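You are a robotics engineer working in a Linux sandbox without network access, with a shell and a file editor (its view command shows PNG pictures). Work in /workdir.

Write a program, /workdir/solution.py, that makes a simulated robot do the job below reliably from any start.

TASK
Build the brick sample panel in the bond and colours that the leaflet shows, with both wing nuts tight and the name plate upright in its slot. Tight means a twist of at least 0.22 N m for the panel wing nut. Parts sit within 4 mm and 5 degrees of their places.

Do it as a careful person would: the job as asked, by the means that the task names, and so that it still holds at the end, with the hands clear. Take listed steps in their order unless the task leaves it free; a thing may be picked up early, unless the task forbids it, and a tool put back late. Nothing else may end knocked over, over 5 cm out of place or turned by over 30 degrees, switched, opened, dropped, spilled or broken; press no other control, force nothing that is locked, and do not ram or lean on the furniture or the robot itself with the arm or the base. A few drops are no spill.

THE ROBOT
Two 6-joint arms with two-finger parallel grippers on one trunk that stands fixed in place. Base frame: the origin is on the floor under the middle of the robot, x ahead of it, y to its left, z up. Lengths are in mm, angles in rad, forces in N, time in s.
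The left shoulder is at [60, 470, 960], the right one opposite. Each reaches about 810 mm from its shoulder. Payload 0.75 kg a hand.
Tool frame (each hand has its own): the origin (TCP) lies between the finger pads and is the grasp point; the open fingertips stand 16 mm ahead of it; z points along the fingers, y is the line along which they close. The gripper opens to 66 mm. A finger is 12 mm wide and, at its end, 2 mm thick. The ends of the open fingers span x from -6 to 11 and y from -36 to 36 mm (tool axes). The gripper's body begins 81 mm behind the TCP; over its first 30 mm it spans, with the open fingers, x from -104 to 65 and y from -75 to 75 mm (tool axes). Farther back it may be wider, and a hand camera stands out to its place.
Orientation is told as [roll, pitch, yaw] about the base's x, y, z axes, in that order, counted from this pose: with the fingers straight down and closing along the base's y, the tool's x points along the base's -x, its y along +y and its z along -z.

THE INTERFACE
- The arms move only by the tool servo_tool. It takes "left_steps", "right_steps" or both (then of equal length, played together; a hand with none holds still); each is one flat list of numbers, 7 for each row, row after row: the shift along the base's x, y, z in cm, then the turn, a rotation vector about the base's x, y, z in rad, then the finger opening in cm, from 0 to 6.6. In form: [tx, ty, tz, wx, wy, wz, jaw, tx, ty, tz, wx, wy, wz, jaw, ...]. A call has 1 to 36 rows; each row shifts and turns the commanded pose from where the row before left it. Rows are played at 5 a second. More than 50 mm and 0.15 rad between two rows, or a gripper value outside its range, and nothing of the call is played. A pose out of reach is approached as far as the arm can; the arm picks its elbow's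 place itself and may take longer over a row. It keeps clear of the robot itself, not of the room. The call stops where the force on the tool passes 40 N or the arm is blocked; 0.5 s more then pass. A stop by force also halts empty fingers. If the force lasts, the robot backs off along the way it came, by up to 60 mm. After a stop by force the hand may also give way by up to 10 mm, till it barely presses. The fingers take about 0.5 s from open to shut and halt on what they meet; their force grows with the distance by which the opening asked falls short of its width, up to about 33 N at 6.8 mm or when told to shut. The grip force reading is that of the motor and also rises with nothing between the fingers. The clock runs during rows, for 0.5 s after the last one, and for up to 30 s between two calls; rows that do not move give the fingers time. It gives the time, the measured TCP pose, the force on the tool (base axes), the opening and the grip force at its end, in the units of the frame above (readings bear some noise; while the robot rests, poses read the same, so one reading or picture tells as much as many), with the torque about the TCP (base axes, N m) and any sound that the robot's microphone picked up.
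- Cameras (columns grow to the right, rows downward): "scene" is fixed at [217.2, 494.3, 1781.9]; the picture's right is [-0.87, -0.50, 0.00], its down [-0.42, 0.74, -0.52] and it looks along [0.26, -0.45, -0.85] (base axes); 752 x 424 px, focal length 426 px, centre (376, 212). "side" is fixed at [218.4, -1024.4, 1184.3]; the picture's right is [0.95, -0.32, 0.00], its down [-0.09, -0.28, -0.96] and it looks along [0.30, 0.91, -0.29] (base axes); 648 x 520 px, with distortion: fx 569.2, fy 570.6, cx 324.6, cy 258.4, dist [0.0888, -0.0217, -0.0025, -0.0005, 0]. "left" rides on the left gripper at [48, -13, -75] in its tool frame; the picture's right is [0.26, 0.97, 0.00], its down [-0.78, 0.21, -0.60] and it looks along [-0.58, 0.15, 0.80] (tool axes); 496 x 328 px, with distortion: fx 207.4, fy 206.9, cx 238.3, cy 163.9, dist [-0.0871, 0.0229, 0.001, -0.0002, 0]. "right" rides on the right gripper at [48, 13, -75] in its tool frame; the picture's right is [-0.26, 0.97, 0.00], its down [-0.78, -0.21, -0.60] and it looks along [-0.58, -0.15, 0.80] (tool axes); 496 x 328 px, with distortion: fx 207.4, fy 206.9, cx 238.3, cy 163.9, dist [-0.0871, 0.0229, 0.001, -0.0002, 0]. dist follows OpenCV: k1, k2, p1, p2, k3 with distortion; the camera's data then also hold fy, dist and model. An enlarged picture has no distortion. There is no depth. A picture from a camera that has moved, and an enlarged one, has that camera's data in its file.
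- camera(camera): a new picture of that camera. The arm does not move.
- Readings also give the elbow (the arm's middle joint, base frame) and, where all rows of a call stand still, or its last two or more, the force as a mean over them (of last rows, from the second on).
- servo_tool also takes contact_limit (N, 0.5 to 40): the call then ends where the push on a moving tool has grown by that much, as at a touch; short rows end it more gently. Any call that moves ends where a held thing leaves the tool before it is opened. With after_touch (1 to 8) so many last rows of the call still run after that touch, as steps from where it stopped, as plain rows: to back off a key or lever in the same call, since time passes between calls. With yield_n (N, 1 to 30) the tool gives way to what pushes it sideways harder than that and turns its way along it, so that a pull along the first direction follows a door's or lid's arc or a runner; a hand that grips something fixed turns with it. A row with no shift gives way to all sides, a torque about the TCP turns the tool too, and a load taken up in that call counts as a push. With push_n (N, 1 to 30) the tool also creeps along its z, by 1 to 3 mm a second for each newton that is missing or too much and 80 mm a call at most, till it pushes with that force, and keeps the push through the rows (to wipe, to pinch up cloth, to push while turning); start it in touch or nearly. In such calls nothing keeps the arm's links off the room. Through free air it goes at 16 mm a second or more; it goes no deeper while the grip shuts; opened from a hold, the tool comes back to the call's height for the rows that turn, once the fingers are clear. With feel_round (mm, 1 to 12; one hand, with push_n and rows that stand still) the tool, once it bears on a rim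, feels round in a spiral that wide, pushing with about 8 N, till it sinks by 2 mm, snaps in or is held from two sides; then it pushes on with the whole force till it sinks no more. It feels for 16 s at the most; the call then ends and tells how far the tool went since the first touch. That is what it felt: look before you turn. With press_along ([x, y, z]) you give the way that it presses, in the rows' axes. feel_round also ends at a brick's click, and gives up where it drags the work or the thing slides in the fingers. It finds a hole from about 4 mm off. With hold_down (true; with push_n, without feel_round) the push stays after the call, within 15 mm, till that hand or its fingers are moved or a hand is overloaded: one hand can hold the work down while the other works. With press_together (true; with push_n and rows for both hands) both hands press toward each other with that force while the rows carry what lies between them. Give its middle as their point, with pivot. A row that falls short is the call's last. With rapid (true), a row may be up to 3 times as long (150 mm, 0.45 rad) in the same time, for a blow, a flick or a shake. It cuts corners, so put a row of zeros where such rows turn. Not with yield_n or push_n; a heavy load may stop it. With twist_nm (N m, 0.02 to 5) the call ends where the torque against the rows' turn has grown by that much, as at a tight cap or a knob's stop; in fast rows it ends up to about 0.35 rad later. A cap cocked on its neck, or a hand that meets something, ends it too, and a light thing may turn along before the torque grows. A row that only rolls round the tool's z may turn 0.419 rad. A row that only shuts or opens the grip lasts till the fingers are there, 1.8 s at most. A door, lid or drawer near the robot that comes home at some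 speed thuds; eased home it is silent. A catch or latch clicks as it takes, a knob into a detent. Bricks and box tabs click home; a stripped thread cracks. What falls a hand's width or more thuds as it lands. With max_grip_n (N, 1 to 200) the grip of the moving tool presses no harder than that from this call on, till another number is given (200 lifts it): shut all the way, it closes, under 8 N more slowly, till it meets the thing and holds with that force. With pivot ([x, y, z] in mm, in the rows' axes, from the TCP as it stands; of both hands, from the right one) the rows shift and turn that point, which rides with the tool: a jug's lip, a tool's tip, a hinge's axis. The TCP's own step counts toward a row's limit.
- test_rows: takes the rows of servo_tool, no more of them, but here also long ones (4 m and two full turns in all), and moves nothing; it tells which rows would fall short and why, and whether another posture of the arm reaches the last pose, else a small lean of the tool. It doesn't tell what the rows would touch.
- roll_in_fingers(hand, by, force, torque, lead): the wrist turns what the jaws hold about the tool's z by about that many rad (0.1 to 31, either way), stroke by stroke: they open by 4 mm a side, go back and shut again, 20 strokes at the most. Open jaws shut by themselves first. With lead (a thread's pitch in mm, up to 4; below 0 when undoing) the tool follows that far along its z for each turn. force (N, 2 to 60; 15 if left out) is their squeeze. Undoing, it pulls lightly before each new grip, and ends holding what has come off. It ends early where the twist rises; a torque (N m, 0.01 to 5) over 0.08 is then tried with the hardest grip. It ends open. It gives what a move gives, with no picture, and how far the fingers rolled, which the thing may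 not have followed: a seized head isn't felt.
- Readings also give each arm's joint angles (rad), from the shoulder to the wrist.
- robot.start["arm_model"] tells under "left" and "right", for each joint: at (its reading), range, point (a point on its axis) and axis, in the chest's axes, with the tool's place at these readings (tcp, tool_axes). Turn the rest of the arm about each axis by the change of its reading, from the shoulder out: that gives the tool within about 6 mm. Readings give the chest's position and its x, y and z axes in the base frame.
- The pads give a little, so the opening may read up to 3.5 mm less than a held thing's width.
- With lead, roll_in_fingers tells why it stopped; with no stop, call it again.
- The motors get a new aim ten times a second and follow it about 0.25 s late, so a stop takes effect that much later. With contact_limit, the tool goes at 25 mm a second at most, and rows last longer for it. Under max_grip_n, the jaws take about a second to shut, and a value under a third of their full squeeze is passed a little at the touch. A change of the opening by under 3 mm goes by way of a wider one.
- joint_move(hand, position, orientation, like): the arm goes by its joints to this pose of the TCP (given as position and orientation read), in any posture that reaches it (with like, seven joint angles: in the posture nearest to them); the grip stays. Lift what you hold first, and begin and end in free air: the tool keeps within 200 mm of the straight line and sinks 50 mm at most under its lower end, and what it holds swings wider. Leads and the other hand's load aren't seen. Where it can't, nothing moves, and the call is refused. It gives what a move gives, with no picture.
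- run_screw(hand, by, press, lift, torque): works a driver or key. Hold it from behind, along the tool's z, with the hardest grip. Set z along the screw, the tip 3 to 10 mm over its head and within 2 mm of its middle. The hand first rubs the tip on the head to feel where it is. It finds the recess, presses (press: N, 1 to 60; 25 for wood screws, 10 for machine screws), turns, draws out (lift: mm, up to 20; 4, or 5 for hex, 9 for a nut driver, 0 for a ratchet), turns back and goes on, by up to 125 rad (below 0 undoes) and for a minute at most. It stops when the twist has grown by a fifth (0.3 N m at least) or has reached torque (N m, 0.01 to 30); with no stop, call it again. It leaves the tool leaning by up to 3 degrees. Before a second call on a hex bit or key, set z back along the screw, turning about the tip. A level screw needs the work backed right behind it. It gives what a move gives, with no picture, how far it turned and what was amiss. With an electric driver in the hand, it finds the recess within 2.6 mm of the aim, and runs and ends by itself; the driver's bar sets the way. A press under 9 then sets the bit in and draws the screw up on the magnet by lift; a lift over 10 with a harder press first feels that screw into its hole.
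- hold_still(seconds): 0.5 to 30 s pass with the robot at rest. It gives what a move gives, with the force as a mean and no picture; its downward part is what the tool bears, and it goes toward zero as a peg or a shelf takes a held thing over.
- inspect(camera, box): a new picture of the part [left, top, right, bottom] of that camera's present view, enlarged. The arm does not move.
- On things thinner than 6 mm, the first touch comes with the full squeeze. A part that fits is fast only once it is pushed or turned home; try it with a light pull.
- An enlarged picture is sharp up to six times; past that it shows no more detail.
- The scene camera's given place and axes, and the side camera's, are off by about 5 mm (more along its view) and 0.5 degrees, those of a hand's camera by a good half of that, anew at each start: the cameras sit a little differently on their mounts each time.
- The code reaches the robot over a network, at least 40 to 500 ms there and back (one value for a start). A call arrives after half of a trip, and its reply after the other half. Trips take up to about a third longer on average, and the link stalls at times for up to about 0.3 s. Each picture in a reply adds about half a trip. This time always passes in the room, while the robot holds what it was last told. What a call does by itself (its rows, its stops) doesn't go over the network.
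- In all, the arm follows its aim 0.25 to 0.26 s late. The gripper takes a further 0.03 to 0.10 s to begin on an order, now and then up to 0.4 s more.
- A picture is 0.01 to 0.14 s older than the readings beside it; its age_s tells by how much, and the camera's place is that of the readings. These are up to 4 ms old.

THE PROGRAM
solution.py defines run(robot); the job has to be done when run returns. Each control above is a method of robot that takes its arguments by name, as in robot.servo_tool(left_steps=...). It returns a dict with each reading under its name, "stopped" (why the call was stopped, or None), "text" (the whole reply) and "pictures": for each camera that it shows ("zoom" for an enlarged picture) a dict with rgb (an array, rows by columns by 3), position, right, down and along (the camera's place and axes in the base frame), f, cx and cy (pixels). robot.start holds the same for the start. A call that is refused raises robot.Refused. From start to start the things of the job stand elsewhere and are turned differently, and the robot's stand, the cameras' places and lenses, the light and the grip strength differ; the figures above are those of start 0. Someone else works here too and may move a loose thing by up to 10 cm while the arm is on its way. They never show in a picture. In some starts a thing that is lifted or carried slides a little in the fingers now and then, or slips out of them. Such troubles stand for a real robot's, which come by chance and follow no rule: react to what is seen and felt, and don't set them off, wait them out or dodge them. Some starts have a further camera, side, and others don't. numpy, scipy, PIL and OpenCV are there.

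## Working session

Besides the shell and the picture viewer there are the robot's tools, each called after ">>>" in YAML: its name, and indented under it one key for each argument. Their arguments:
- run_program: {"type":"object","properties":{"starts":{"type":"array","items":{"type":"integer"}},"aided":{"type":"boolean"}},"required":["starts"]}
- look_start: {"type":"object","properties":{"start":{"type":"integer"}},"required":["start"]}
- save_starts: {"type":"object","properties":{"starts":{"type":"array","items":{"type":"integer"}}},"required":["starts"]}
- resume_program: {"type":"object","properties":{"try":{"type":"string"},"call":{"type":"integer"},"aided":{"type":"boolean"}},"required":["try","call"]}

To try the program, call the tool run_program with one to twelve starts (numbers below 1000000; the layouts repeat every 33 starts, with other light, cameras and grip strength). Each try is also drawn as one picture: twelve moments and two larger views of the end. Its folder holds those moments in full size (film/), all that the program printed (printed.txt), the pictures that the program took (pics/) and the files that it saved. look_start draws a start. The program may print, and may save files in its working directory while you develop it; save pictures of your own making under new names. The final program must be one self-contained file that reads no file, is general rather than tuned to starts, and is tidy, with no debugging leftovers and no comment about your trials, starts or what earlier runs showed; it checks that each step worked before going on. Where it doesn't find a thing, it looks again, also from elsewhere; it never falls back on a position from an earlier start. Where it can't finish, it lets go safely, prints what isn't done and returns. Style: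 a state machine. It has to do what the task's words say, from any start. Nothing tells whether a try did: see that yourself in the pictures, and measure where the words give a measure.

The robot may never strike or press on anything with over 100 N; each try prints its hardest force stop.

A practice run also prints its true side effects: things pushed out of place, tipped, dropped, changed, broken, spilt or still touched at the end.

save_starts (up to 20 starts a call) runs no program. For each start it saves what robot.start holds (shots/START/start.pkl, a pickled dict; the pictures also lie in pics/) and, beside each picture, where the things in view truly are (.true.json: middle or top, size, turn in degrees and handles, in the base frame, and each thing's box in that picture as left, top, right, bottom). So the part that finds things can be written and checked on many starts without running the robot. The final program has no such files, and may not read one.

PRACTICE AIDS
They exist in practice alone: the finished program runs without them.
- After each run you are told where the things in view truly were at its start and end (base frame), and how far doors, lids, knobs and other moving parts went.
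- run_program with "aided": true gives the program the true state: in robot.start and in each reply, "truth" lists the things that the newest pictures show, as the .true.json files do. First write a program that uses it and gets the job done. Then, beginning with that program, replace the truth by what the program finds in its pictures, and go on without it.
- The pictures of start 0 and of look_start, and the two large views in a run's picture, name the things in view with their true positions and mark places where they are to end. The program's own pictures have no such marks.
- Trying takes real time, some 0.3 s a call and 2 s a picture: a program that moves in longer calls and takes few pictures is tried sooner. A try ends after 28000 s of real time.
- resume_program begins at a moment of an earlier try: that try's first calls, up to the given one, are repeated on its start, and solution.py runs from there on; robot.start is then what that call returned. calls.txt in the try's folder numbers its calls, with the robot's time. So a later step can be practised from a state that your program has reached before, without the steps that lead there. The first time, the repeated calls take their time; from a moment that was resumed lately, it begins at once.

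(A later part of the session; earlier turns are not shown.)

```bash
cd /workdir; wc -l src/*; cat src/00_head* src/10_geometry* src/20_shapes*
```

```text
    20 src/00_head.py
    69 src/10_geometry.py
   148 src/20_shapes.py
   138 src/30_vision.py
    53 src/35_search.py
   134 src/40_world.py
   244 src/50_hand.py
    50 src/60_moves.py
    85 src/62_survey.py
   149 src/65_handling.py
    33 src/68_step.py
   124 src/70_slips.py
    79 src/72_rails.py
    70 src/74_plate.py
   116 src/76_nuts.py
    81 src/80_job.py
  1593 total
"""Builds the brick sample panel: four courses of slips between joint rails, the name plate and two wing nuts.

One Kalman filter holds the errors of both arms, of the cameras and of every part's pose; each picture is matched
against the edges of simple solid models and corrects all of them at once. The job itself is the state machine Job.
Lengths are in mm and angles in rad. Poses are 4 x 4 matrices. A part's frame has y along its length and z up,
with the origin in the middle of its underside.
"""
import collections
import functools
import itertools
import math

import cv2
import numpy as np
from scipy.ndimage import gaussian_filter1d
from scipy.optimize import differential_evolution
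from scipy.sparse.csgraph import dijkstra
from scipy.spatial import ConvexHull
from scipy.spatial.distance import cdist
from scipy.spatial.transform import Rotation
# Geometry and the arms' kinematics
DEG=np.pi/180
EX,EY,EZ=np.eye(3)
SIDE={'left':1,'right':-1}
DOWN=np.diag([-1.,1.,-1.])
FLANGE=np.array([[0.,0.,1.],[0.,1.,0.],[-1.,0.,0.]])
UPPER_ARM,UPPER_ARM_SKEW,FOREARM,WRIST_TO_TCP=np.hypot(60,300),np.arctan2(60,300),300.,200.
JOINT_LOW={1:np.array([-3.,-1.75,0.5,-2.95,0.17,-2.95]),-1:np.array([-3.,-1.75,0.5,-2.95,-1.75,-2.95])}
JOINT_HIGH={1:np.array([3.,1.19,3.,2.95,2.1,2.95]),-1:np.array([3.,1.19,3.,2.95,-0.17,2.95])}

def rx(a):
    c,s=math.cos(a),math.sin(a); return np.array([[1.,0,0],[0,c,-s],[0,s,c]])
def ry(a):
    c,s=math.cos(a),math.sin(a); return np.array([[c,0,s],[0,1,0],[-s,0,c]])
def rz(a):
    c,s=math.cos(a),math.sin(a); return np.array([[c,-s,0],[s,c,0],[0,0,1]])
def rotation(vector): return cv2.Rodrigues(np.array(vector,float))[0]
def rotation_vector(R): return Rotation.from_matrix(R).as_rotvec()
def norm(v,axis=-1): return np.linalg.norm(v,axis=axis)
def unit(v): return np.asarray(v,float)/(norm(v)[...,None]+1e-12)
def wrap(angle,period=2*np.pi): return (angle+period/2)%period-period/2
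def frame(R=np.eye(3),p=(0,0,0)):
    T=np.eye(4); T[:3,:3]=R; T[:3,3]=p; return T
def place(x,y,z,yaw=0.): return frame(rz(yaw),(x,y,z))
def inverse(T): return frame(T[:3,:3].T,-T[:3,:3].T@T[:3,3])
def apply(T,points): return np.asarray(points,float)@T[:3,:3].T+T[:3,3]
def shifted(T,shift): return frame(T[:3,:3],T[:3,3]+shift)
def turned(T,R,centre): return frame(R@T[:3,:3],R@(T[:3,3]-centre)+centre)
def yaw_of(T): return np.arctan2(-T[0,1],T[1,1])
def axes(z,y):
    """The rotation with this z axis and with its y axis nearest to y."""
    z=unit(z); y=unit(y-z*np.dot(y,z)); return np.column_stack([np.cross(y,z),y,z])
def difference(A,B):
    """The shift and the turn that lead from pose A to pose B, in base axes."""
    return np.r_[B[:3,3]-A[:3,3],rotation_vector(B[:3,:3]@A[:3,:3].T)]
def between(A,B,step,turn):
    """Even steps from pose A to pose B."""
    d=difference(A,B); count=int(max(1,np.ceil(norm(d[:3])/step),np.ceil(norm(d[3:])/turn)))
    return [frame(rotation(d[3:]*t)@A[:3,:3],A[:3,3]+d[:3]*t) for t in np.arange(1,count+1)/count]
def adjoint(T):
    """Maps a small shift and turn in T's own axes to a twist about the base's origin."""
    R=T[:3,:3]; return np.block([[R,np.cross(T[:3,3],R.T).T],[np.zeros((3,3)),R]])
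def shoulder(side): return np.array([60.,470.*side,960.])
def chain(side,q):
    """The tool's pose, the joints' axes and a point on each axis."""
    waist=rz(-side*q[0]); upper=waist@ry(q[1]); fore=upper@ry(q[2]-np.pi/2); rolled=fore@rx(-side*q[3]); bent=rolled@ry(q[4])
    root=shoulder(side); elbow=root+60*upper[:,0]+300*upper[:,2]; wrist=elbow+FOREARM*fore[:,0]
    tool=frame(bent@rx(-side*q[5])@FLANGE,wrist+WRIST_TO_TCP*bent[:,0])
    return tool,np.array([-side*EZ,waist[:,1],waist[:,1],-side*fore[:,0],rolled[:,1],-side*bent[:,0]]),np.array([root,root,elbow,wrist,wrist,wrist])
def joint_angles(side,T,wrist):
    """The joint angles that give a tool pose with the elbow up and the wrist bent down (1) or up (-1); nan beyond reach."""
    w=T[:3,3]-WRIST_TO_TCP*T[:3,2]-shoulder(side); d=norm(w)
    if not 50<d<UPPER_ARM+FOREARM: return np.full(6,np.nan)
    azimuth,elevation=np.arctan2(w[1],w[0]),np.arctan2(w[2],np.hypot(w[0],w[1]))
    lift=np.pi/2-elevation-np.arccos((UPPER_ARM**2+d*d-FOREARM**2)/(2*UPPER_ARM*d))-UPPER_ARM_SKEW
    bend=np.pi-np.arccos((UPPER_ARM**2+FOREARM**2-d*d)/(2*UPPER_ARM*FOREARM))+UPPER_ARM_SKEW
    M=(rz(azimuth)@ry(lift+bend-np.pi/2)).T@T[:3,:3]@FLANGE.T
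    return np.array([-side*azimuth,lift,bend,-side*np.arctan2(wrist*M[1,0],-wrist*M[2,0]),wrist*np.arccos(np.clip(M[0,0],-1,1)),-side*np.arctan2(wrist*M[0,1],wrist*M[0,2])])
def gravity(side,q,load):
    """The torque in N m that the arm's weight and a load in kg put on each joint."""
    T,directions,points=chain(side,q); torque=np.zeros(6)
    for mass,at,count in ((0.8,(points[0]+2*points[2])/3,2),(0.75,(points[2]+points[3])/2,3),(0.85,apply(T,[8,0,-105]),6),(load,T[:3,3],6)):
        arm=at-points[:count]
        torque[:count]+=9.81e-3*mass*(arm[:,0]*directions[:count,1]-arm[:,1]*directions[:count,0])
    return torque
def camera_mount(side):
    """A hand camera's nominal pose in the tool frame."""
    along=unit([-0.577,0.153*side,0.802])
    return frame(axes(along,np.cross(along,[0.256*side,0.9666,0])),[48.3,-12.8*side,-74.7])
# The job and solid models of its parts and of the gripper
COURSES=(('full brown','full brown'),('half red','full buff','half red'),('full brown','full brown'),('half buff','full red','half buff'))
TABLE_Z=740.
FULL,HALF,SLIP_HEIGHT,SLIP_THICK=203.,101.5,57.,20.
RAIL_LENGTH,RAIL_WIDTH,WEB,LIP=444.6,27.,6.,3.5
ROD_Y,ROD_TOP,CHANNEL_FLOOR,FOOT_THICK=208.4,280.,14.,5.5
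SLOT_X,SLOT_TOP,SLOT_WIDTH,SLOT_LENGTH,BLOCK_WIDTH,BLOCK_LENGTH=-48.,18.,5.5,102.,15.5,112.
PLATE_LENGTH,PLATE_HEIGHT,PLATE_THICK,HOLDER_FLOOR,HOLDER_TOP=100.,46.,4.,5.,17.
HUB_RADIUS,HUB_HEIGHT,NUT_HEIGHT,WING_THICK=8.1,11.5,23.,3.9
TIP_Z,TIP_X0,TIP_X1,ROOT_X0,ROOT_X1,TIP_THICK,ROOT_THICK=16.,-1.8,9.,-8.,15.,1.,18.
COLOURS=dict(table=(185,160,120),steel=(150,150,150),dark=(70,70,74),brown=(120,87,63),red=(190,77,49),buff=(195,163,112),mortar=(150,150,148),brass=(190,150,40),yellow=(200,170,35),wood=(170,140,100),hole=(35,33,32),paper=(185,185,172),black=(30,30,32),unknown=(128,128,128))
PAINT={name:number for number,name in enumerate(COLOURS)}
LOG_COLOURS=np.log(np.array(list(COLOURS.values()),float)+10)
MOST_PLANES=10

class Shape:
    """Convex solids that hide and block things, the edges that pictures are matched on, and balls that fill it."""
    def __init__(self): self.planes=[]; self.paints=[]; self.corners=[]; self.edges=[]; self.balls=[]
    def hull(self,corners,paint):
        planes=np.unique(ConvexHull(corners).equations.round(3),axis=0)
        self.planes.append(np.vstack([planes,np.tile(planes[:1],(MOST_PLANES-len(planes),1))]))
        self.paints.append(PAINT[paint]); self.corners+=list(corners)
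        return self
    def edge(self,start,end,face1,face2,radius=0.,weight=1.,sides=(-1,-1)):
        """An edge between two faces, rounded with a radius. With equal faces it is the outline of a round bar."""
        self.edges.append(np.r_[start,end,unit(face1),unit(face2),radius,weight,sides]); return self
    def box(self,low,high,paint,radius=0.,weights=(1,1,1),skip=()):
        """A box; weights are for its edges along x, y and z, and skip names faces (axis, 0 or 1) without edges."""
        self.hull(list(itertools.product(*zip(low,high))),paint)
        inner=np.array([low,high],float)+[[radius],[-radius]]
        for axis,i,j in itertools.product(range(3),(0,1),(0,1)):
            u,v=(axis+1)%3,(axis+2)%3
            if weights[axis] and (u,i) not in skip and (v,j) not in skip:
                ends=inner.copy(); ends[:,u],ends[:,v]=inner[i,u],inner[j,v]
                self.edge(*ends,np.eye(3)[u]*(2*i-1),np.eye(3)[v]*(2*j-1),radius,weights[axis])
        return self
    def block(self,low,high,paint): return self.box(low,high,paint,weights=(0,0,0))
    def post(self,x,y,bottom,top,radius,paint):
        self.hull([[x+radius*np.cos(a),y+radius*np.sin(a),z] for a in np.arange(8)*np.pi/4 for z in (bottom,top)],paint)
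        return self.edge([x,y,bottom],[x,y,top],EZ,EZ,radius).edge([x,y,top],[x,y,bottom],EZ,EZ,radius)
    def marking(self,corners,inner,outer,weight=1.):
        """An anticlockwise outline on a face that looks up."""
        for start,end in zip(corners,np.roll(corners,-1,0)):
            self.edge(start,end,EZ+[0,1e-3,0],EZ,0,weight,(PAINT[inner],PAINT[outer]))
        return self
    def rim(self,centre,radius,up,weight=1.):
        """The edge at one end of an upright cylinder."""
        corners=circle(centre,radius,10)
        for start,end in zip(corners,np.roll(corners,-1,0)): self.edge(start,end,up*EZ,(start+end)/2-centre,0,weight)
        return self
    def fill(self,low,high,radius):
        rows=[np.linspace(a+radius,b-radius,int(np.ceil((b-a-2*radius)/(1.3*radius)))+1) if b-a>2*radius else [(a+b)/2] for a,b in zip(low,high)]
        self.balls+=[[*centre,radius] for centre in itertools.product(*rows)]; return self
    def done(self):
        self.planes,self.paints,self.edges=np.array(self.planes,np.float32),np.array(self.paints),np.array(self.edges).reshape(-1,16)
        self.low,self.high,self.balls=np.min(self.corners,0),np.max(self.corners,0),np.array(self.balls).reshape(-1,4)
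        self.middle=(self.low+self.high)/2
        self.bounds=np.array(Shape().block(self.low,self.high,'unknown').planes) if len(self.balls) else self.planes
        return self

def circle(centre,radius,count=8):
    """A polygon whose sides' middles lie about on the circle."""
    a=np.arange(count)*2*np.pi/count
    return np.array(centre)+radius/np.cos(0.85*np.pi/count)*np.column_stack([np.cos(a),np.sin(a),0*a])
def slip_shape(colour,length):
    end=length/2; shape=Shape().box([-10,4.5-end,0],[10,end-4.5,SLIP_HEIGHT],colour,1.2,(0.7,1,0.7))
    shape.box([-8.8,-end,1],[8.8,5-end,SLIP_HEIGHT-1],'mortar',1.5,(0.5,0,0.5),[(1,1)])
    shape.box([-8.8,end-5,1],[8.8,end,SLIP_HEIGHT-1],'mortar',1.5,(0.5,0,0.5),[(1,0)])
    return shape.fill([-10,-end,0],[10,end,SLIP_HEIGHT],10)
def add_channel(shape,bottom,top,lips_below):
    """A rail's web with its lips."""
    end,side=RAIL_LENGTH/2,RAIL_WIDTH/2; shape.block([-side,-end,bottom],[side,end,top],'steel')
    for k in (-1,1):
        for z,up,lip in ((top,1,LIP),(bottom,-1,LIP*lips_below)):
            if lip: shape.hull([[k*x,y,z+up*h] for x,h in ((11,0),(side,0),(side,lip),(side-1,lip),(11,2)) for y in (-end,end)],'steel')
            shape.edge([k*side,-end,z+up*lip],[k*side,end,z+up*lip],k*EX,up*EZ)
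            shape.edge([-side,k*end,z],[side,k*end,z],k*EY,up*EZ)
        for j in (-1,1): shape.edge([j*side,k*end,bottom-LIP*lips_below],[j*side,k*end,top+LIP],j*EX,k*EY)
    return shape
def rail_shape():
    shape=add_channel(Shape(),LIP,LIP+WEB,True)
    for k in (-1,1): shape.marking(circle([0,k*ROD_Y,LIP+WEB],4.5),'hole','steel',1.5)
    return shape.fill([-RAIL_WIDTH/2,-RAIL_LENGTH/2,0],[RAIL_WIDTH/2,RAIL_LENGTH/2,WEB+2*LIP],9)
def add_pocket(shape,x,bottom,top,paint,weight):
    """A block with a slot for the name plate."""
    shape.box([x-BLOCK_WIDTH/2,-BLOCK_LENGTH/2,bottom],[x+BLOCK_WIDTH/2,BLOCK_LENGTH/2,top],paint,0,(weight,)*3)
    return shape.marking(np.array([[-1,-1,0],[1,-1,0],[1,1,0],[-1,1,0]])*[SLOT_WIDTH/2,SLOT_LENGTH/2,0]+[x,0,top],'hole',paint,2*weight*(paint=='dark'))
def base_shape():
    shape=Shape().box([-60.5,-239.5,0],[29,239.5,FOOT_THICK],'dark',0,(1,1,0),[(2,0)])
    add_channel(shape,FOOT_THICK,CHANNEL_FLOOR,False); add_pocket(shape,SLOT_X,FOOT_THICK,SLOT_TOP,'dark',0.4)
    for k in (-1,1):
        shape.post(0,k*ROD_Y,CHANNEL_FLOOR,ROD_TOP,4,'steel').marking(circle([-40.5,k*220,7],5),'steel','dark',0.6)
        shape.rim(np.array([0,k*ROD_Y,ROD_TOP]),3,1,0.5)
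    return shape
def table_shape():
    """The table's top, in the frame of the panel's base."""
    return Shape().block([-325,-550,-25],[225,550,0],'table')
def leaflet_shape():
    """The leaflet's stand, with the origin in the middle of the board's lower edge."""
    half,lean,high,deep=211,114,281.5,156.5
    board=np.array([[0,half,0],[0,-half,0],[lean,-half,high],[lean,half,high]],float); front=[-high,0,lean]
    shape=Shape().hull(np.vstack([board,board+3*EX]),'paper').box([0,-half,0],[deep,half,2],'paper',0,(0.5,0.5,0),[(2,0),(0,0)])
    for start,end,side in zip(board,np.roll(board,-1,0),(-EZ,-EY,board[2]-board[1],EY)):
        shape.edge(start,end,front,side).edge(start+3*EX,end+3*EX,-np.array(front),side,0,0.2)
    return shape
def plate_shape(bottom=0):
    low,high=[-PLATE_THICK/2,-PLATE_LENGTH/2,bottom],[PLATE_THICK/2,PLATE_LENGTH/2,bottom+PLATE_HEIGHT]
    return Shape().box(low,high,'yellow',0.4,(0.5,1,1)).fill(low,high,5)
def nut_shape():
    shape=Shape().post(0,0,0,HUB_HEIGHT,HUB_RADIUS,'brass').rim(HUB_HEIGHT*EZ,HUB_RADIUS,1).rim(0*EZ,HUB_RADIUS,-1)
    shape.marking(circle(HUB_HEIGHT*EZ,4.4),'unknown','brass',0.7)
    outline=np.array([[0,7.8,4.6],[0,20,13.7],[0,20,20],[0,17,NUT_HEIGHT],[0,11,NUT_HEIGHT],[0,6.3,12]])
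    for wing in (outline,outline@rz(np.pi)):
        shape.hull(np.vstack([wing+WING_THICK/2*EX,wing-WING_THICK/2*EX]),'brass')
        for start,end,k in ((a,b,k) for a,b in zip(wing,wing[1:]) for k in (-1,1)):
            outward=np.cross(end-start,EX)*np.sign(wing[0,1])
            shape.edge(start+k*WING_THICK/2*EX,end+k*WING_THICK/2*EX,k*EX,outward)
    return shape.fill([-8,-20,0],[8,20,NUT_HEIGHT],8)
def finger_shape(k):
    """The finger on the tool's side k, with its pad at y = 0."""
    def section(z,x0,x1,thick): return [[x0,0,z],[x1,0,z],[x1,k*thick,z],[x0,k*thick,z]]
    tip,root=section(TIP_Z,TIP_X0,TIP_X1,TIP_THICK),section(-20,ROOT_X0,ROOT_X1,ROOT_THICK)
    middle,knuckle=section(-36,-12,20,27),section(-50,-14,22,48)
    shape=Shape().hull(tip+root,'black').hull(root+middle,'black').hull(middle+knuckle,'black').hull(knuckle+section(-75,-14,22,48),'black')
    faces=np.array([[-1,0,0.15],[0,-k,0],[1,0,0.15],[0,k,0.48]])
    for i in range(4): shape.edge(tip[i],root[i],faces[i],faces[(i+1)%4])
    shape.edge(tip[0],tip[1],faces[1],EZ,0,2).edge(tip[2],tip[3],faces[3],EZ,0,2)
    for z,radius in ((14,2),(9,3),(2,4.5),(-7,6.5),(-18,9),(-32,13)):
        shape.balls+=[[3.5+x*max(0,9-0.22*z-radius),k*radius,z,radius] for x in (-1,1)]
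    shape.balls+=[[3.5+x*(7-0.2*z),2*k,z,2] for z in range(-4,-50,-9) for x in (-1,1)]
    return shape.fill([-12,min(0,k*46),-70],[20,max(0,k*46),-38],15)
def gripper_shape():
    shape=Shape()
    for low,high,radius in (([-24,-76,-102],[28,76,-74],13),([-31,-56,-102],[30,56,-74],14),([-39,-38,-102],[33,38,-74],14),
            ([-104,-24,-140],[-45,24,-90],16),([-45,-32,-160],[28,32,-102],22),([-25,-30,-225],[25,30,-160],27)):
        shape.block(low,high,'black').fill(low,high,radius)
    return shape.fill([38,-22,-98],[70,22,-68],14)

@functools.lru_cache(None)
def shape_of(kind):
    """The model of a kind of thing; a slip's kind is its size and colour, as in 'full red'."""
    size,_,colour=kind.partition(' ')
    if size in ('full','half'): return slip_shape(colour,FULL if size=='full' else HALF).done()
    makers={'rail':rail_shape,'base':base_shape,'table':table_shape,'leaflet':leaflet_shape,'plate':plate_shape,'nut':nut_shape,'gripper':gripper_shape,
        'holder':lambda:add_pocket(Shape(),0,0,HOLDER_TOP,'wood',0.7),'plate in holder':lambda:add_pocket(plate_shape(HOLDER_FLOOR),0,0,HOLDER_TOP,'wood',0.7),
        'finger -':lambda:finger_shape(-1),'finger +':lambda:finger_shape(1),
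        'platform':lambda:Shape().block([-300,-700,800],[170,700,900],'black'),'limb':lambda:Shape().block([-32,-32,-20],[32,32,320],'black')}
    return makers[kind]().done()
```

```bash
cd /workdir; cat src/30_vision* src/35_search*
```

```text
# Matching the models' edges to a picture
class View:
    """A picture with its lens. Normal coordinates are x / z and y / z in the camera's frame."""
    def __init__(self,picture):
        self.rgb=picture['rgb'].astype(np.float32); self.size=np.array(self.rgb.shape[1::-1])
        self.f=np.array([picture['f'],picture.get('fy',picture['f'])],float)
        self.centre=np.array([picture['cx'],picture['cy']],float)-0.5
        self.distortion=picture.get('dist')
        self.told=frame(axes(picture['along'],np.array(picture['down'])),picture['position'])
        self.low,self.high=(self.normal(np.array([[u,self.centre[1]],[self.centre[0],v]])).diagonal() for u,v in ((0,0),self.size))
    def pixel(self,n):
        if self.distortion is not None:
            k1,k2,p1,p2,k3=self.distortion[:5]; x,y=n[...,0],n[...,1]; r=x*x+y*y; gain=1+r*(k1+r*(k2+r*k3))
            n=np.stack([x*gain+2*p1*x*y+p2*(r+2*x*x),y*gain+p1*(r+2*y*y)+2*p2*x*y],-1)
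        return n*self.f+self.centre
    def normal(self,pixels):
        n=(pixels-self.centre)/self.f
        for _ in range(0 if self.distortion is None else 12): n=n+(pixels-self.pixel(n))/self.f
        return n
    def project(self,eye,points):
        X=(np.asarray(points,float)-eye[:3,3])@eye[:3,:3]
        return self.pixel(np.clip(X[...,:2]/np.maximum(X[...,2:],1e-3),-2,2))
    def rays(self,eye,pixels):
        n=self.normal(np.asarray(pixels,float)); return np.concatenate([n,np.ones(n.shape[:-1]+(1,))],-1)@eye[:3,:3].T
    def inside(self,pixels,margin=0): return ((pixels>=margin)&(pixels<=self.size-1-margin)).all(-1)
    def sample(self,pixels):
        count=pixels.size//2; grid=np.zeros((-(-max(count,1)//1024)*1024,2),np.float32); grid[:count]=pixels.reshape(-1,2)
        colours=cv2.remap(self.rgb,grid.reshape(-1,1024,2),None,cv2.INTER_LINEAR,borderMode=cv2.BORDER_REPLICATE)
        return colours.reshape(-1,3)[:count].reshape(pixels.shape[:-1]+(3,))

def cast(scene,origin,rays):
    """For each ray into a scene of (shape, pose) pairs: the depth, the paint and the number of what it hits first."""
    depth=np.full(len(rays),np.inf,np.float32); paint=np.full(len(rays),PAINT['unknown']); owner=np.full(len(rays),-1)
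    rays=rays.astype(np.float32)
    for number,(shape,T) in enumerate(scene):
        start=((origin-T[:3,3])@T[:3,:3]).astype(np.float32); local=rays@T[:3,:3].astype(np.float32); local[local==0]=1e-9
        t0,t1=(shape.low-start)/local,(shape.high-start)/local
        near_by=np.nonzero(np.maximum(np.minimum(t0,t1).max(1),0)<np.maximum(t0,t1).min(1))[0]
        if not len(near_by): continue
        planes=shape.planes.reshape(-1,4); slope=local[near_by]@planes[:,:3].T; slope[slope==0]=1e-9
        t=(-(planes[:,:3]@start+planes[:,3])/slope).reshape(len(near_by),-1,MOST_PLANES); slope=slope.reshape(t.shape)
        enter,leave=np.where(slope<0,t,-np.inf).max(2),np.where(slope>0,t,np.inf).min(2)
        enter[(enter>leave)|(enter<0)]=np.inf; first=enter.min(1); nearer=first<depth[near_by]; hit=near_by[nearer]
        depth[hit],paint[hit],owner[hit]=first[nearer],shape.paints[enter.argmin(1)[nearer]],number
    return depth,paint,owner

def edges_in_view(view,eye,scene,wanted):
    """The wanted things' edges that face the camera, cut to the picture: their table rows and their ends in the camera's frame."""
    table=[]
    for number in wanted:
        shape,T=scene[number]; E,R=shape.edges,T[:3,:3].T
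        table.append(np.column_stack([apply(T,E[:,:3]),apply(T,E[:,3:6]),E[:,6:9]@R,E[:,9:12]@R,E[:,12:],np.full(len(E),number),np.arange(len(E))]))
    table=np.vstack(table); A,B,face1,face2,radius=table[:,:3],table[:,3:6],table[:,6:9],table[:,9:12],table[:,12]
    to_eye=eye[:3,3]-A; across=unit(np.cross(B-A,to_eye)); ridge=unit(face1+face2)
    front1,front2,bar=(face1*to_eye).sum(1)>radius,(face2*to_eye).sum(1)>radius,(face1==face2).all(1)
    outline=across*np.where(bar,1,np.sign((across*ridge).sum(1)))[:,None]
    bulge=np.where((front1&front2&~bar)[:,None],ridge,outline)*radius[:,None]
    A,B=(A+bulge-eye[:3,3])@eye[:3,:3],(B+bulge-eye[:3,3])@eye[:3,:3]
    first,last=np.zeros(len(table)),np.ones(len(table))
    for wall in ([0,0,1,-15],[1,0,-view.low[0],0],[-1,0,view.high[0],0],[0,1,-view.low[1],0],[0,-1,view.high[1],0]):
        a,b=A@wall[:3]+wall[3],B@wall[:3]+wall[3]; t=a/np.where(a==b,1e-9,a-b)
        first=np.where(a<0,np.maximum(first,np.where(b<0,2,t)),first); last=np.where(b<0,np.minimum(last,t),last)
    keep=(front1|front2|bar)&(last>first)&(table[:,13]>0)
    return table[keep],(A+(B-A)*first[:,None])[keep],(A+(B-A)*last[:,None])[keep]

class Pieces:
    """Short visible pieces of the wanted things' edges, with the paints that the models have on their two sides."""
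    def __init__(self,view,eye,scene,wanted,length=12):
        table,A,B=edges_in_view(view,eye,scene,wanted)
        a,b=A[:,:2]/A[:,2:],B[:,:2]/B[:,2:]; size=norm(b-a)*view.f[0]
        count=np.where(size>1.5,np.maximum(1,np.round(size/length)),0).astype(int); e=np.repeat(np.arange(len(table)),count)
        along=(np.arange(len(e))-np.repeat(np.cumsum(count)-count,count)+0.5)/count[e]
        middle=a[e]+(b-a)[e]*along[:,None]; half=(b-a)[e]/count[e,None]*0.4; z=1/((1-along)/A[e,2]+along/B[e,2])
        across=unit(np.column_stack([-half[:,1],half[:,0]])); aside=2*across/view.f[0]
        probes=np.stack([middle-half,middle+half,middle-aside,middle+aside]).reshape(-1,2)
        depth,paint,owner=(found.reshape(4,-1) for found in cast(scene,eye[:3,3],np.column_stack([probes,np.ones(len(probes))])@eye[:3,:3].T))
        slack=2+np.abs(z*z*(1/B[e,2]-1/A[e,2]))/count[e]*0.5+0.01*z; foreign=owner[2:]!=table[e,16]
        sides=np.where(table[e,14:15]>=0,table[e,14:16],paint[2:].T).astype(int)
        keep=(depth[:2]>z-slack).all(0)&view.inside(view.pixel(middle),3)&~(sides==PAINT['black']).all(1)
        keep&=~(foreign&((paint[2:]==PAINT['black'])|(depth[2:]<0.9*z-slack-12))).any(0)
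        self.view,self.eye,self.middle,self.half,self.across,self.sides=view,eye,middle[keep],half[keep],across[keep],sides[keep]
        self.depth,self.owner,self.edge=z[keep],table[e,16][keep].astype(int),table[e,17][keep].astype(int)
        self.weight=(table[e,13]*np.minimum(1,size[e]/count[e]/length)**0.5)[keep]
        self.points=apply(eye,np.column_stack([self.middle,np.ones(len(self.depth))])*self.depth[:,None])
    def __len__(self): return len(self.depth)
    def response(self,centre=np.zeros(3)):
        """By how many pixels each piece moves across itself for a small shift and turn about centre."""
        push=np.column_stack([self.across,-(self.across*self.middle).sum(1)])*self.view.f[0]/self.depth[:,None]@self.eye[:3,:3].T
        return np.hstack([push,np.cross(self.points-centre,push)])
    def steps(self,reach,count):
        """The best fitting steps in colour across each piece: their offsets in pixels and their merits."""
        view=self.view; offsets=np.arange(-reach-4,reach+5)
        across=offsets[:,None,None]*self.across[:,None,None]/view.f[0]
        pixels=view.pixel(self.middle[:,None,None]+across+np.linspace(-1,1,5)[:,None]*self.half[:,None,None])
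        profile=view.sample(pixels).mean(2); slope=gaussian_filter1d(profile,0.9,axis=1,order=1); level=gaussian_filter1d(profile,4,axis=1)+15
        light=(slope*unit(level)).sum(-1); strength=np.sqrt(light**2+9*norm(slope-light[...,None]*unit(level))**2)/norm(level)
        shades=tints(np.log(profile+10)); seen=shades[:,6:-2]-shades[:,2:-6]
        expected=tints(LOG_COLOURS[self.sides[:,1]]-LOG_COLOURS[self.sides[:,0]])
        unknown=(self.sides==PAINT['unknown']).any(1)&(self.sides!=PAINT['black']).all(1)
        sure=np.where(unknown,0,np.clip(norm(expected)/0.25-0.3,0,1))[:,None]
        fit=sure*np.clip(1.1*(unit(seen)*unit(expected)[:,None]).sum(-1)+0.2,0.03,1)+(1-sure)*0.6
        a,b,c=strength[:,3:-5],strength[:,4:-4],strength[:,5:-3]
        peak=(b>a)&(b>=c)&view.inside(pixels[:,4:-4,2],1)
        merit=peak*fit*b*b/(b*b+0.03**2)*(0.7+0.3*np.minimum(b/0.15,1))
        at=offsets[4:-4]+np.clip(0.5*(a-c)/np.minimum(a-2*b+c,-1e-9),-0.5,0.5); best=np.argsort(-merit,axis=1)[:,:count]
        return np.take_along_axis(at,best,1),np.take_along_axis(merit,best,1)

def tints(log_colour):
    """A log colour as its brightness, which counts less, and two tints."""
    return np.stack([0.45*log_colour.mean(-1),log_colour[...,0]-log_colour[...,1],log_colour[...,1]-log_colour[...,2]],-1)
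def matches(at,merit,moved=0.,width=0.9):
    """How well each piece lies on a step after it has moved."""
    return (merit*np.exp(-0.5*((at-np.asarray(moved)[...,None])/width)**2)).max(-1)
def fit(J,at,merit,weight,prior,widths,starts=1):
    """The x, unit normal about prior, that moves the pieces by J x onto steps, and its information matrix."""
    size=J.shape[1]; X=np.zeros((1,size))
    if starts>1:
        random=np.random.default_rng(0)
        X=np.vstack([X,prior+random.standard_normal((60*starts,size))*random.uniform(0.3,1.3,(60*starts,1))])
        reach=int(np.abs(at).max())+3; some=random.random(len(J))<250/len(J)
        table=matches(at[some],merit[some],np.arange(-reach,reach+1.)[:,None],widths[0]); table=(table-table.mean(0))*weight[some]
        score=table[np.clip(np.rint(X@J[some].T).astype(int)+reach,0,2*reach),np.arange(some.sum())].sum(1)
        X=X[np.r_[0,np.argsort(-score)[:starts-1]]]
    for width in widths:
        miss=at-(X@J.T)[:,:,None]; share=merit*np.exp(-0.5*(miss/width)**2); total=share.sum(2)
        gain=weight/(total+0.12)/(width**2+0.3)/3
        information=(J.T*(total*gain)[:,None])@J+np.eye(size)
        X=X+np.linalg.solve(information,(((share*miss).sum(2)*gain)@J+prior-X)[...,None])[...,0]
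    best=np.argmax(matches(at,merit,X@J.T,max(widths[-1],0.9))@weight-0.5*norm(X-prior)**2)
    return X[best],information[best]
def agreement(view,eye,scene,number,doubt):
    """How much a picture speaks for one thing of a scene that may move within its doubt, its mean match, and its pose then."""
    T=scene[number][1]; pieces=Pieces(view,eye,scene,[number])
    if len(pieces)<4: return 0.,0.,T
    J=pieces.response()@adjoint(T)*doubt; spread=np.percentile(norm(J),90); at,merit=pieces.steps(int(np.clip(2.5*spread+2,4,30)),5)
    x,_=fit(J,at,merit,pieces.weight,np.zeros(6),[2,1.5,1.2,0.9,0.8],6 if spread>1.5 else 1); move=x*doubt
    match=np.average(matches(at,merit,J@x),weights=pieces.weight)
    return (match-0.22)*pieces.weight.sum()-0.25*x@x,match,T@frame(rotation(move[3:]),move[:3])
# Searching a picture for a thing that rests somewhere on the table
GRID,TILE,LEVEL=2.5,130,4.
HUES=dict(table=(0,-0.01),buff=(0.03,0.07),brown=(0.15,0.02),red=(0.62,0.12),grey=(-0.09,-0.16),yellow=(0.08,0.3))
class Search:
    """Tries models at all points of a grid between the corners low and high, by the picture's edges as they lie on level planes."""
    def __init__(self,view,eye,low,high):
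        self.view,self.eye,self.low=view,eye,np.array(low,float); self.count=((np.array(high)-low)/GRID).astype(int)
        self.edges,self.evidence=functools.cache(self.edges),functools.lru_cache(100)(self.evidence)
    def edges(self,level):
        """The merit and the direction of the edges on one plane, and where the picture covers it."""
        x,y=np.mgrid[-40:self.count[0]+40:0.5,-40:self.count[1]+40:0.5]*GRID+self.low[:,None,None]
        pixels=self.view.project(self.eye,np.dstack([x,y,np.full_like(x,level*LEVEL)]))
        shades=cv2.GaussianBlur(tints(np.log(self.view.sample(pixels)+10))*np.float32([2.2,1.3,1.3]),(0,0),0.9)
        gx,gy=np.gradient(shades,axis=(0,1)); tensor=((gx+1j*gy)[::2,::2]**2).sum(-1); strength=np.abs(tensor)
        return strength/(strength+0.03**2),np.angle(tensor),self.view.inside(pixels[::2,::2],2)
    def evidence(self,level,direction):
        merit,angle,covered=self.edges(level)
        return np.pad((merit*np.maximum(0,np.cos(angle-direction*np.pi/12))**4-0.2)*covered,100).astype(np.float32)
    def template(self,shape,pose):
        """The visible edge pieces of a model: their planes, doubled directions, offsets in grid steps and weights."""
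        sight=pose[:3,3]-self.eye[:3,3]; eye=frame(axes(sight,EX+0.1*EY),self.eye[:3,3]); lens=blank_view(round(norm(sight)/1.3,-1))
        pieces=Pieces(lens,eye,[(shape,pose)],[0],16+shape.high[1]/20); level=np.rint(pieces.points[:,2]/LEVEL)
        rays=[np.column_stack([pieces.middle+k*pieces.half,np.ones(len(pieces))])@eye[:3,:3].T for k in (-1,1)]
        a,b=(eye[:2,3]+ray[:,:2]/ray[:,2:]*(level[:,None]*LEVEL-eye[2,3]) for ray in rays)
        direction=np.rint(np.arctan2(*(b-a).T)*-24/np.pi)%24; edges=shape.edges[pieces.edge]
        used=(pieces.points[:,2]<TABLE_Z+60)|(edges[:,2]==edges[:,5])
        return np.column_stack([level,direction,np.rint(((a+b)/2-pose[:2,3])/GRID)])[used].astype(int).tolist(),pieces.weight[used]
    def candidates(self,shape,poses,count):
        """The count best places of a model that may rest in these poses, each given as at the base frame's origin."""
        best,which=np.full(self.count,-np.inf,np.float32),np.zeros(self.count,int)
        spans=[np.linspace(0,n,-(-n//TILE)+1).astype(int) for n in self.count]
        for (x0,x1),(y0,y1) in itertools.product(*(zip(ends,ends[1:]) for ends in spans)):
            for number,pose in enumerate(poses):
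                score=np.zeros((x1-x0,y1-y0),np.float32)
                for (level,direction,dx,dy),weight in zip(*self.template(shape,self.placed(pose,(x0+x1)/2,(y0+y1)/2))):
                    cv2.scaleAdd(self.evidence(level,direction)[x0+dx+140:x1+dx+140,y0+dy+140:y1+dy+140],weight,score,score)
                which[x0:x1,y0:y1][score>best[x0:x1,y0:y1]]=number; best[x0:x1,y0:y1]=np.maximum(score,best[x0:x1,y0:y1])
        peaks=np.argwhere(best==cv2.dilate(best,np.ones((7,7)))); peaks=peaks[np.argsort(-best[tuple(peaks.T)])[:count]]
        return [self.placed(poses[which[x,y]],x,y) for x,y in peaks]
    def placed(self,pose,x,y): return shifted(pose,np.r_[self.low+np.array([x,y])*GRID,0])

@functools.lru_cache(4)
def blank_view(f): return View(dict(rgb=np.zeros((600,600,1)),f=f,cx=300,cy=300,along=EZ,down=EY,position=np.zeros(3)))
def hue_of(view,eye,scene,number):
    """The name of the hue by which a thing's main paint differs from the table round it; None if too little of either shows."""
    shape,T=scene[number]; random=np.random.default_rng(0); hues=[]
    own=apply(T,random.uniform(shape.low,shape.high,(400,3))); around=np.r_[T[:2,3],TABLE_Z]+random.normal(0,(70,110,0),(400,3))
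    for points,wanted in ((own,shape.paints[0]),(around,PAINT['table'])):
        pixels=view.project(eye,points); _,paint,owner=cast(scene,eye[:3,3],points-eye[:3,3])
        colours=view.sample(pixels[(paint==wanted)&view.inside(pixels)&((owner==number%len(scene))|(points is around))])
        if len(colours)<12: return None
        clear=colours[colours.max(1)<250]; hues.append(np.median(tints(np.log((clear if len(clear)>12 else colours)+10))[:,1:],0))
    return min(HUES,key=lambda name:norm(hues[0]-hues[1]-HUES[name]))
```

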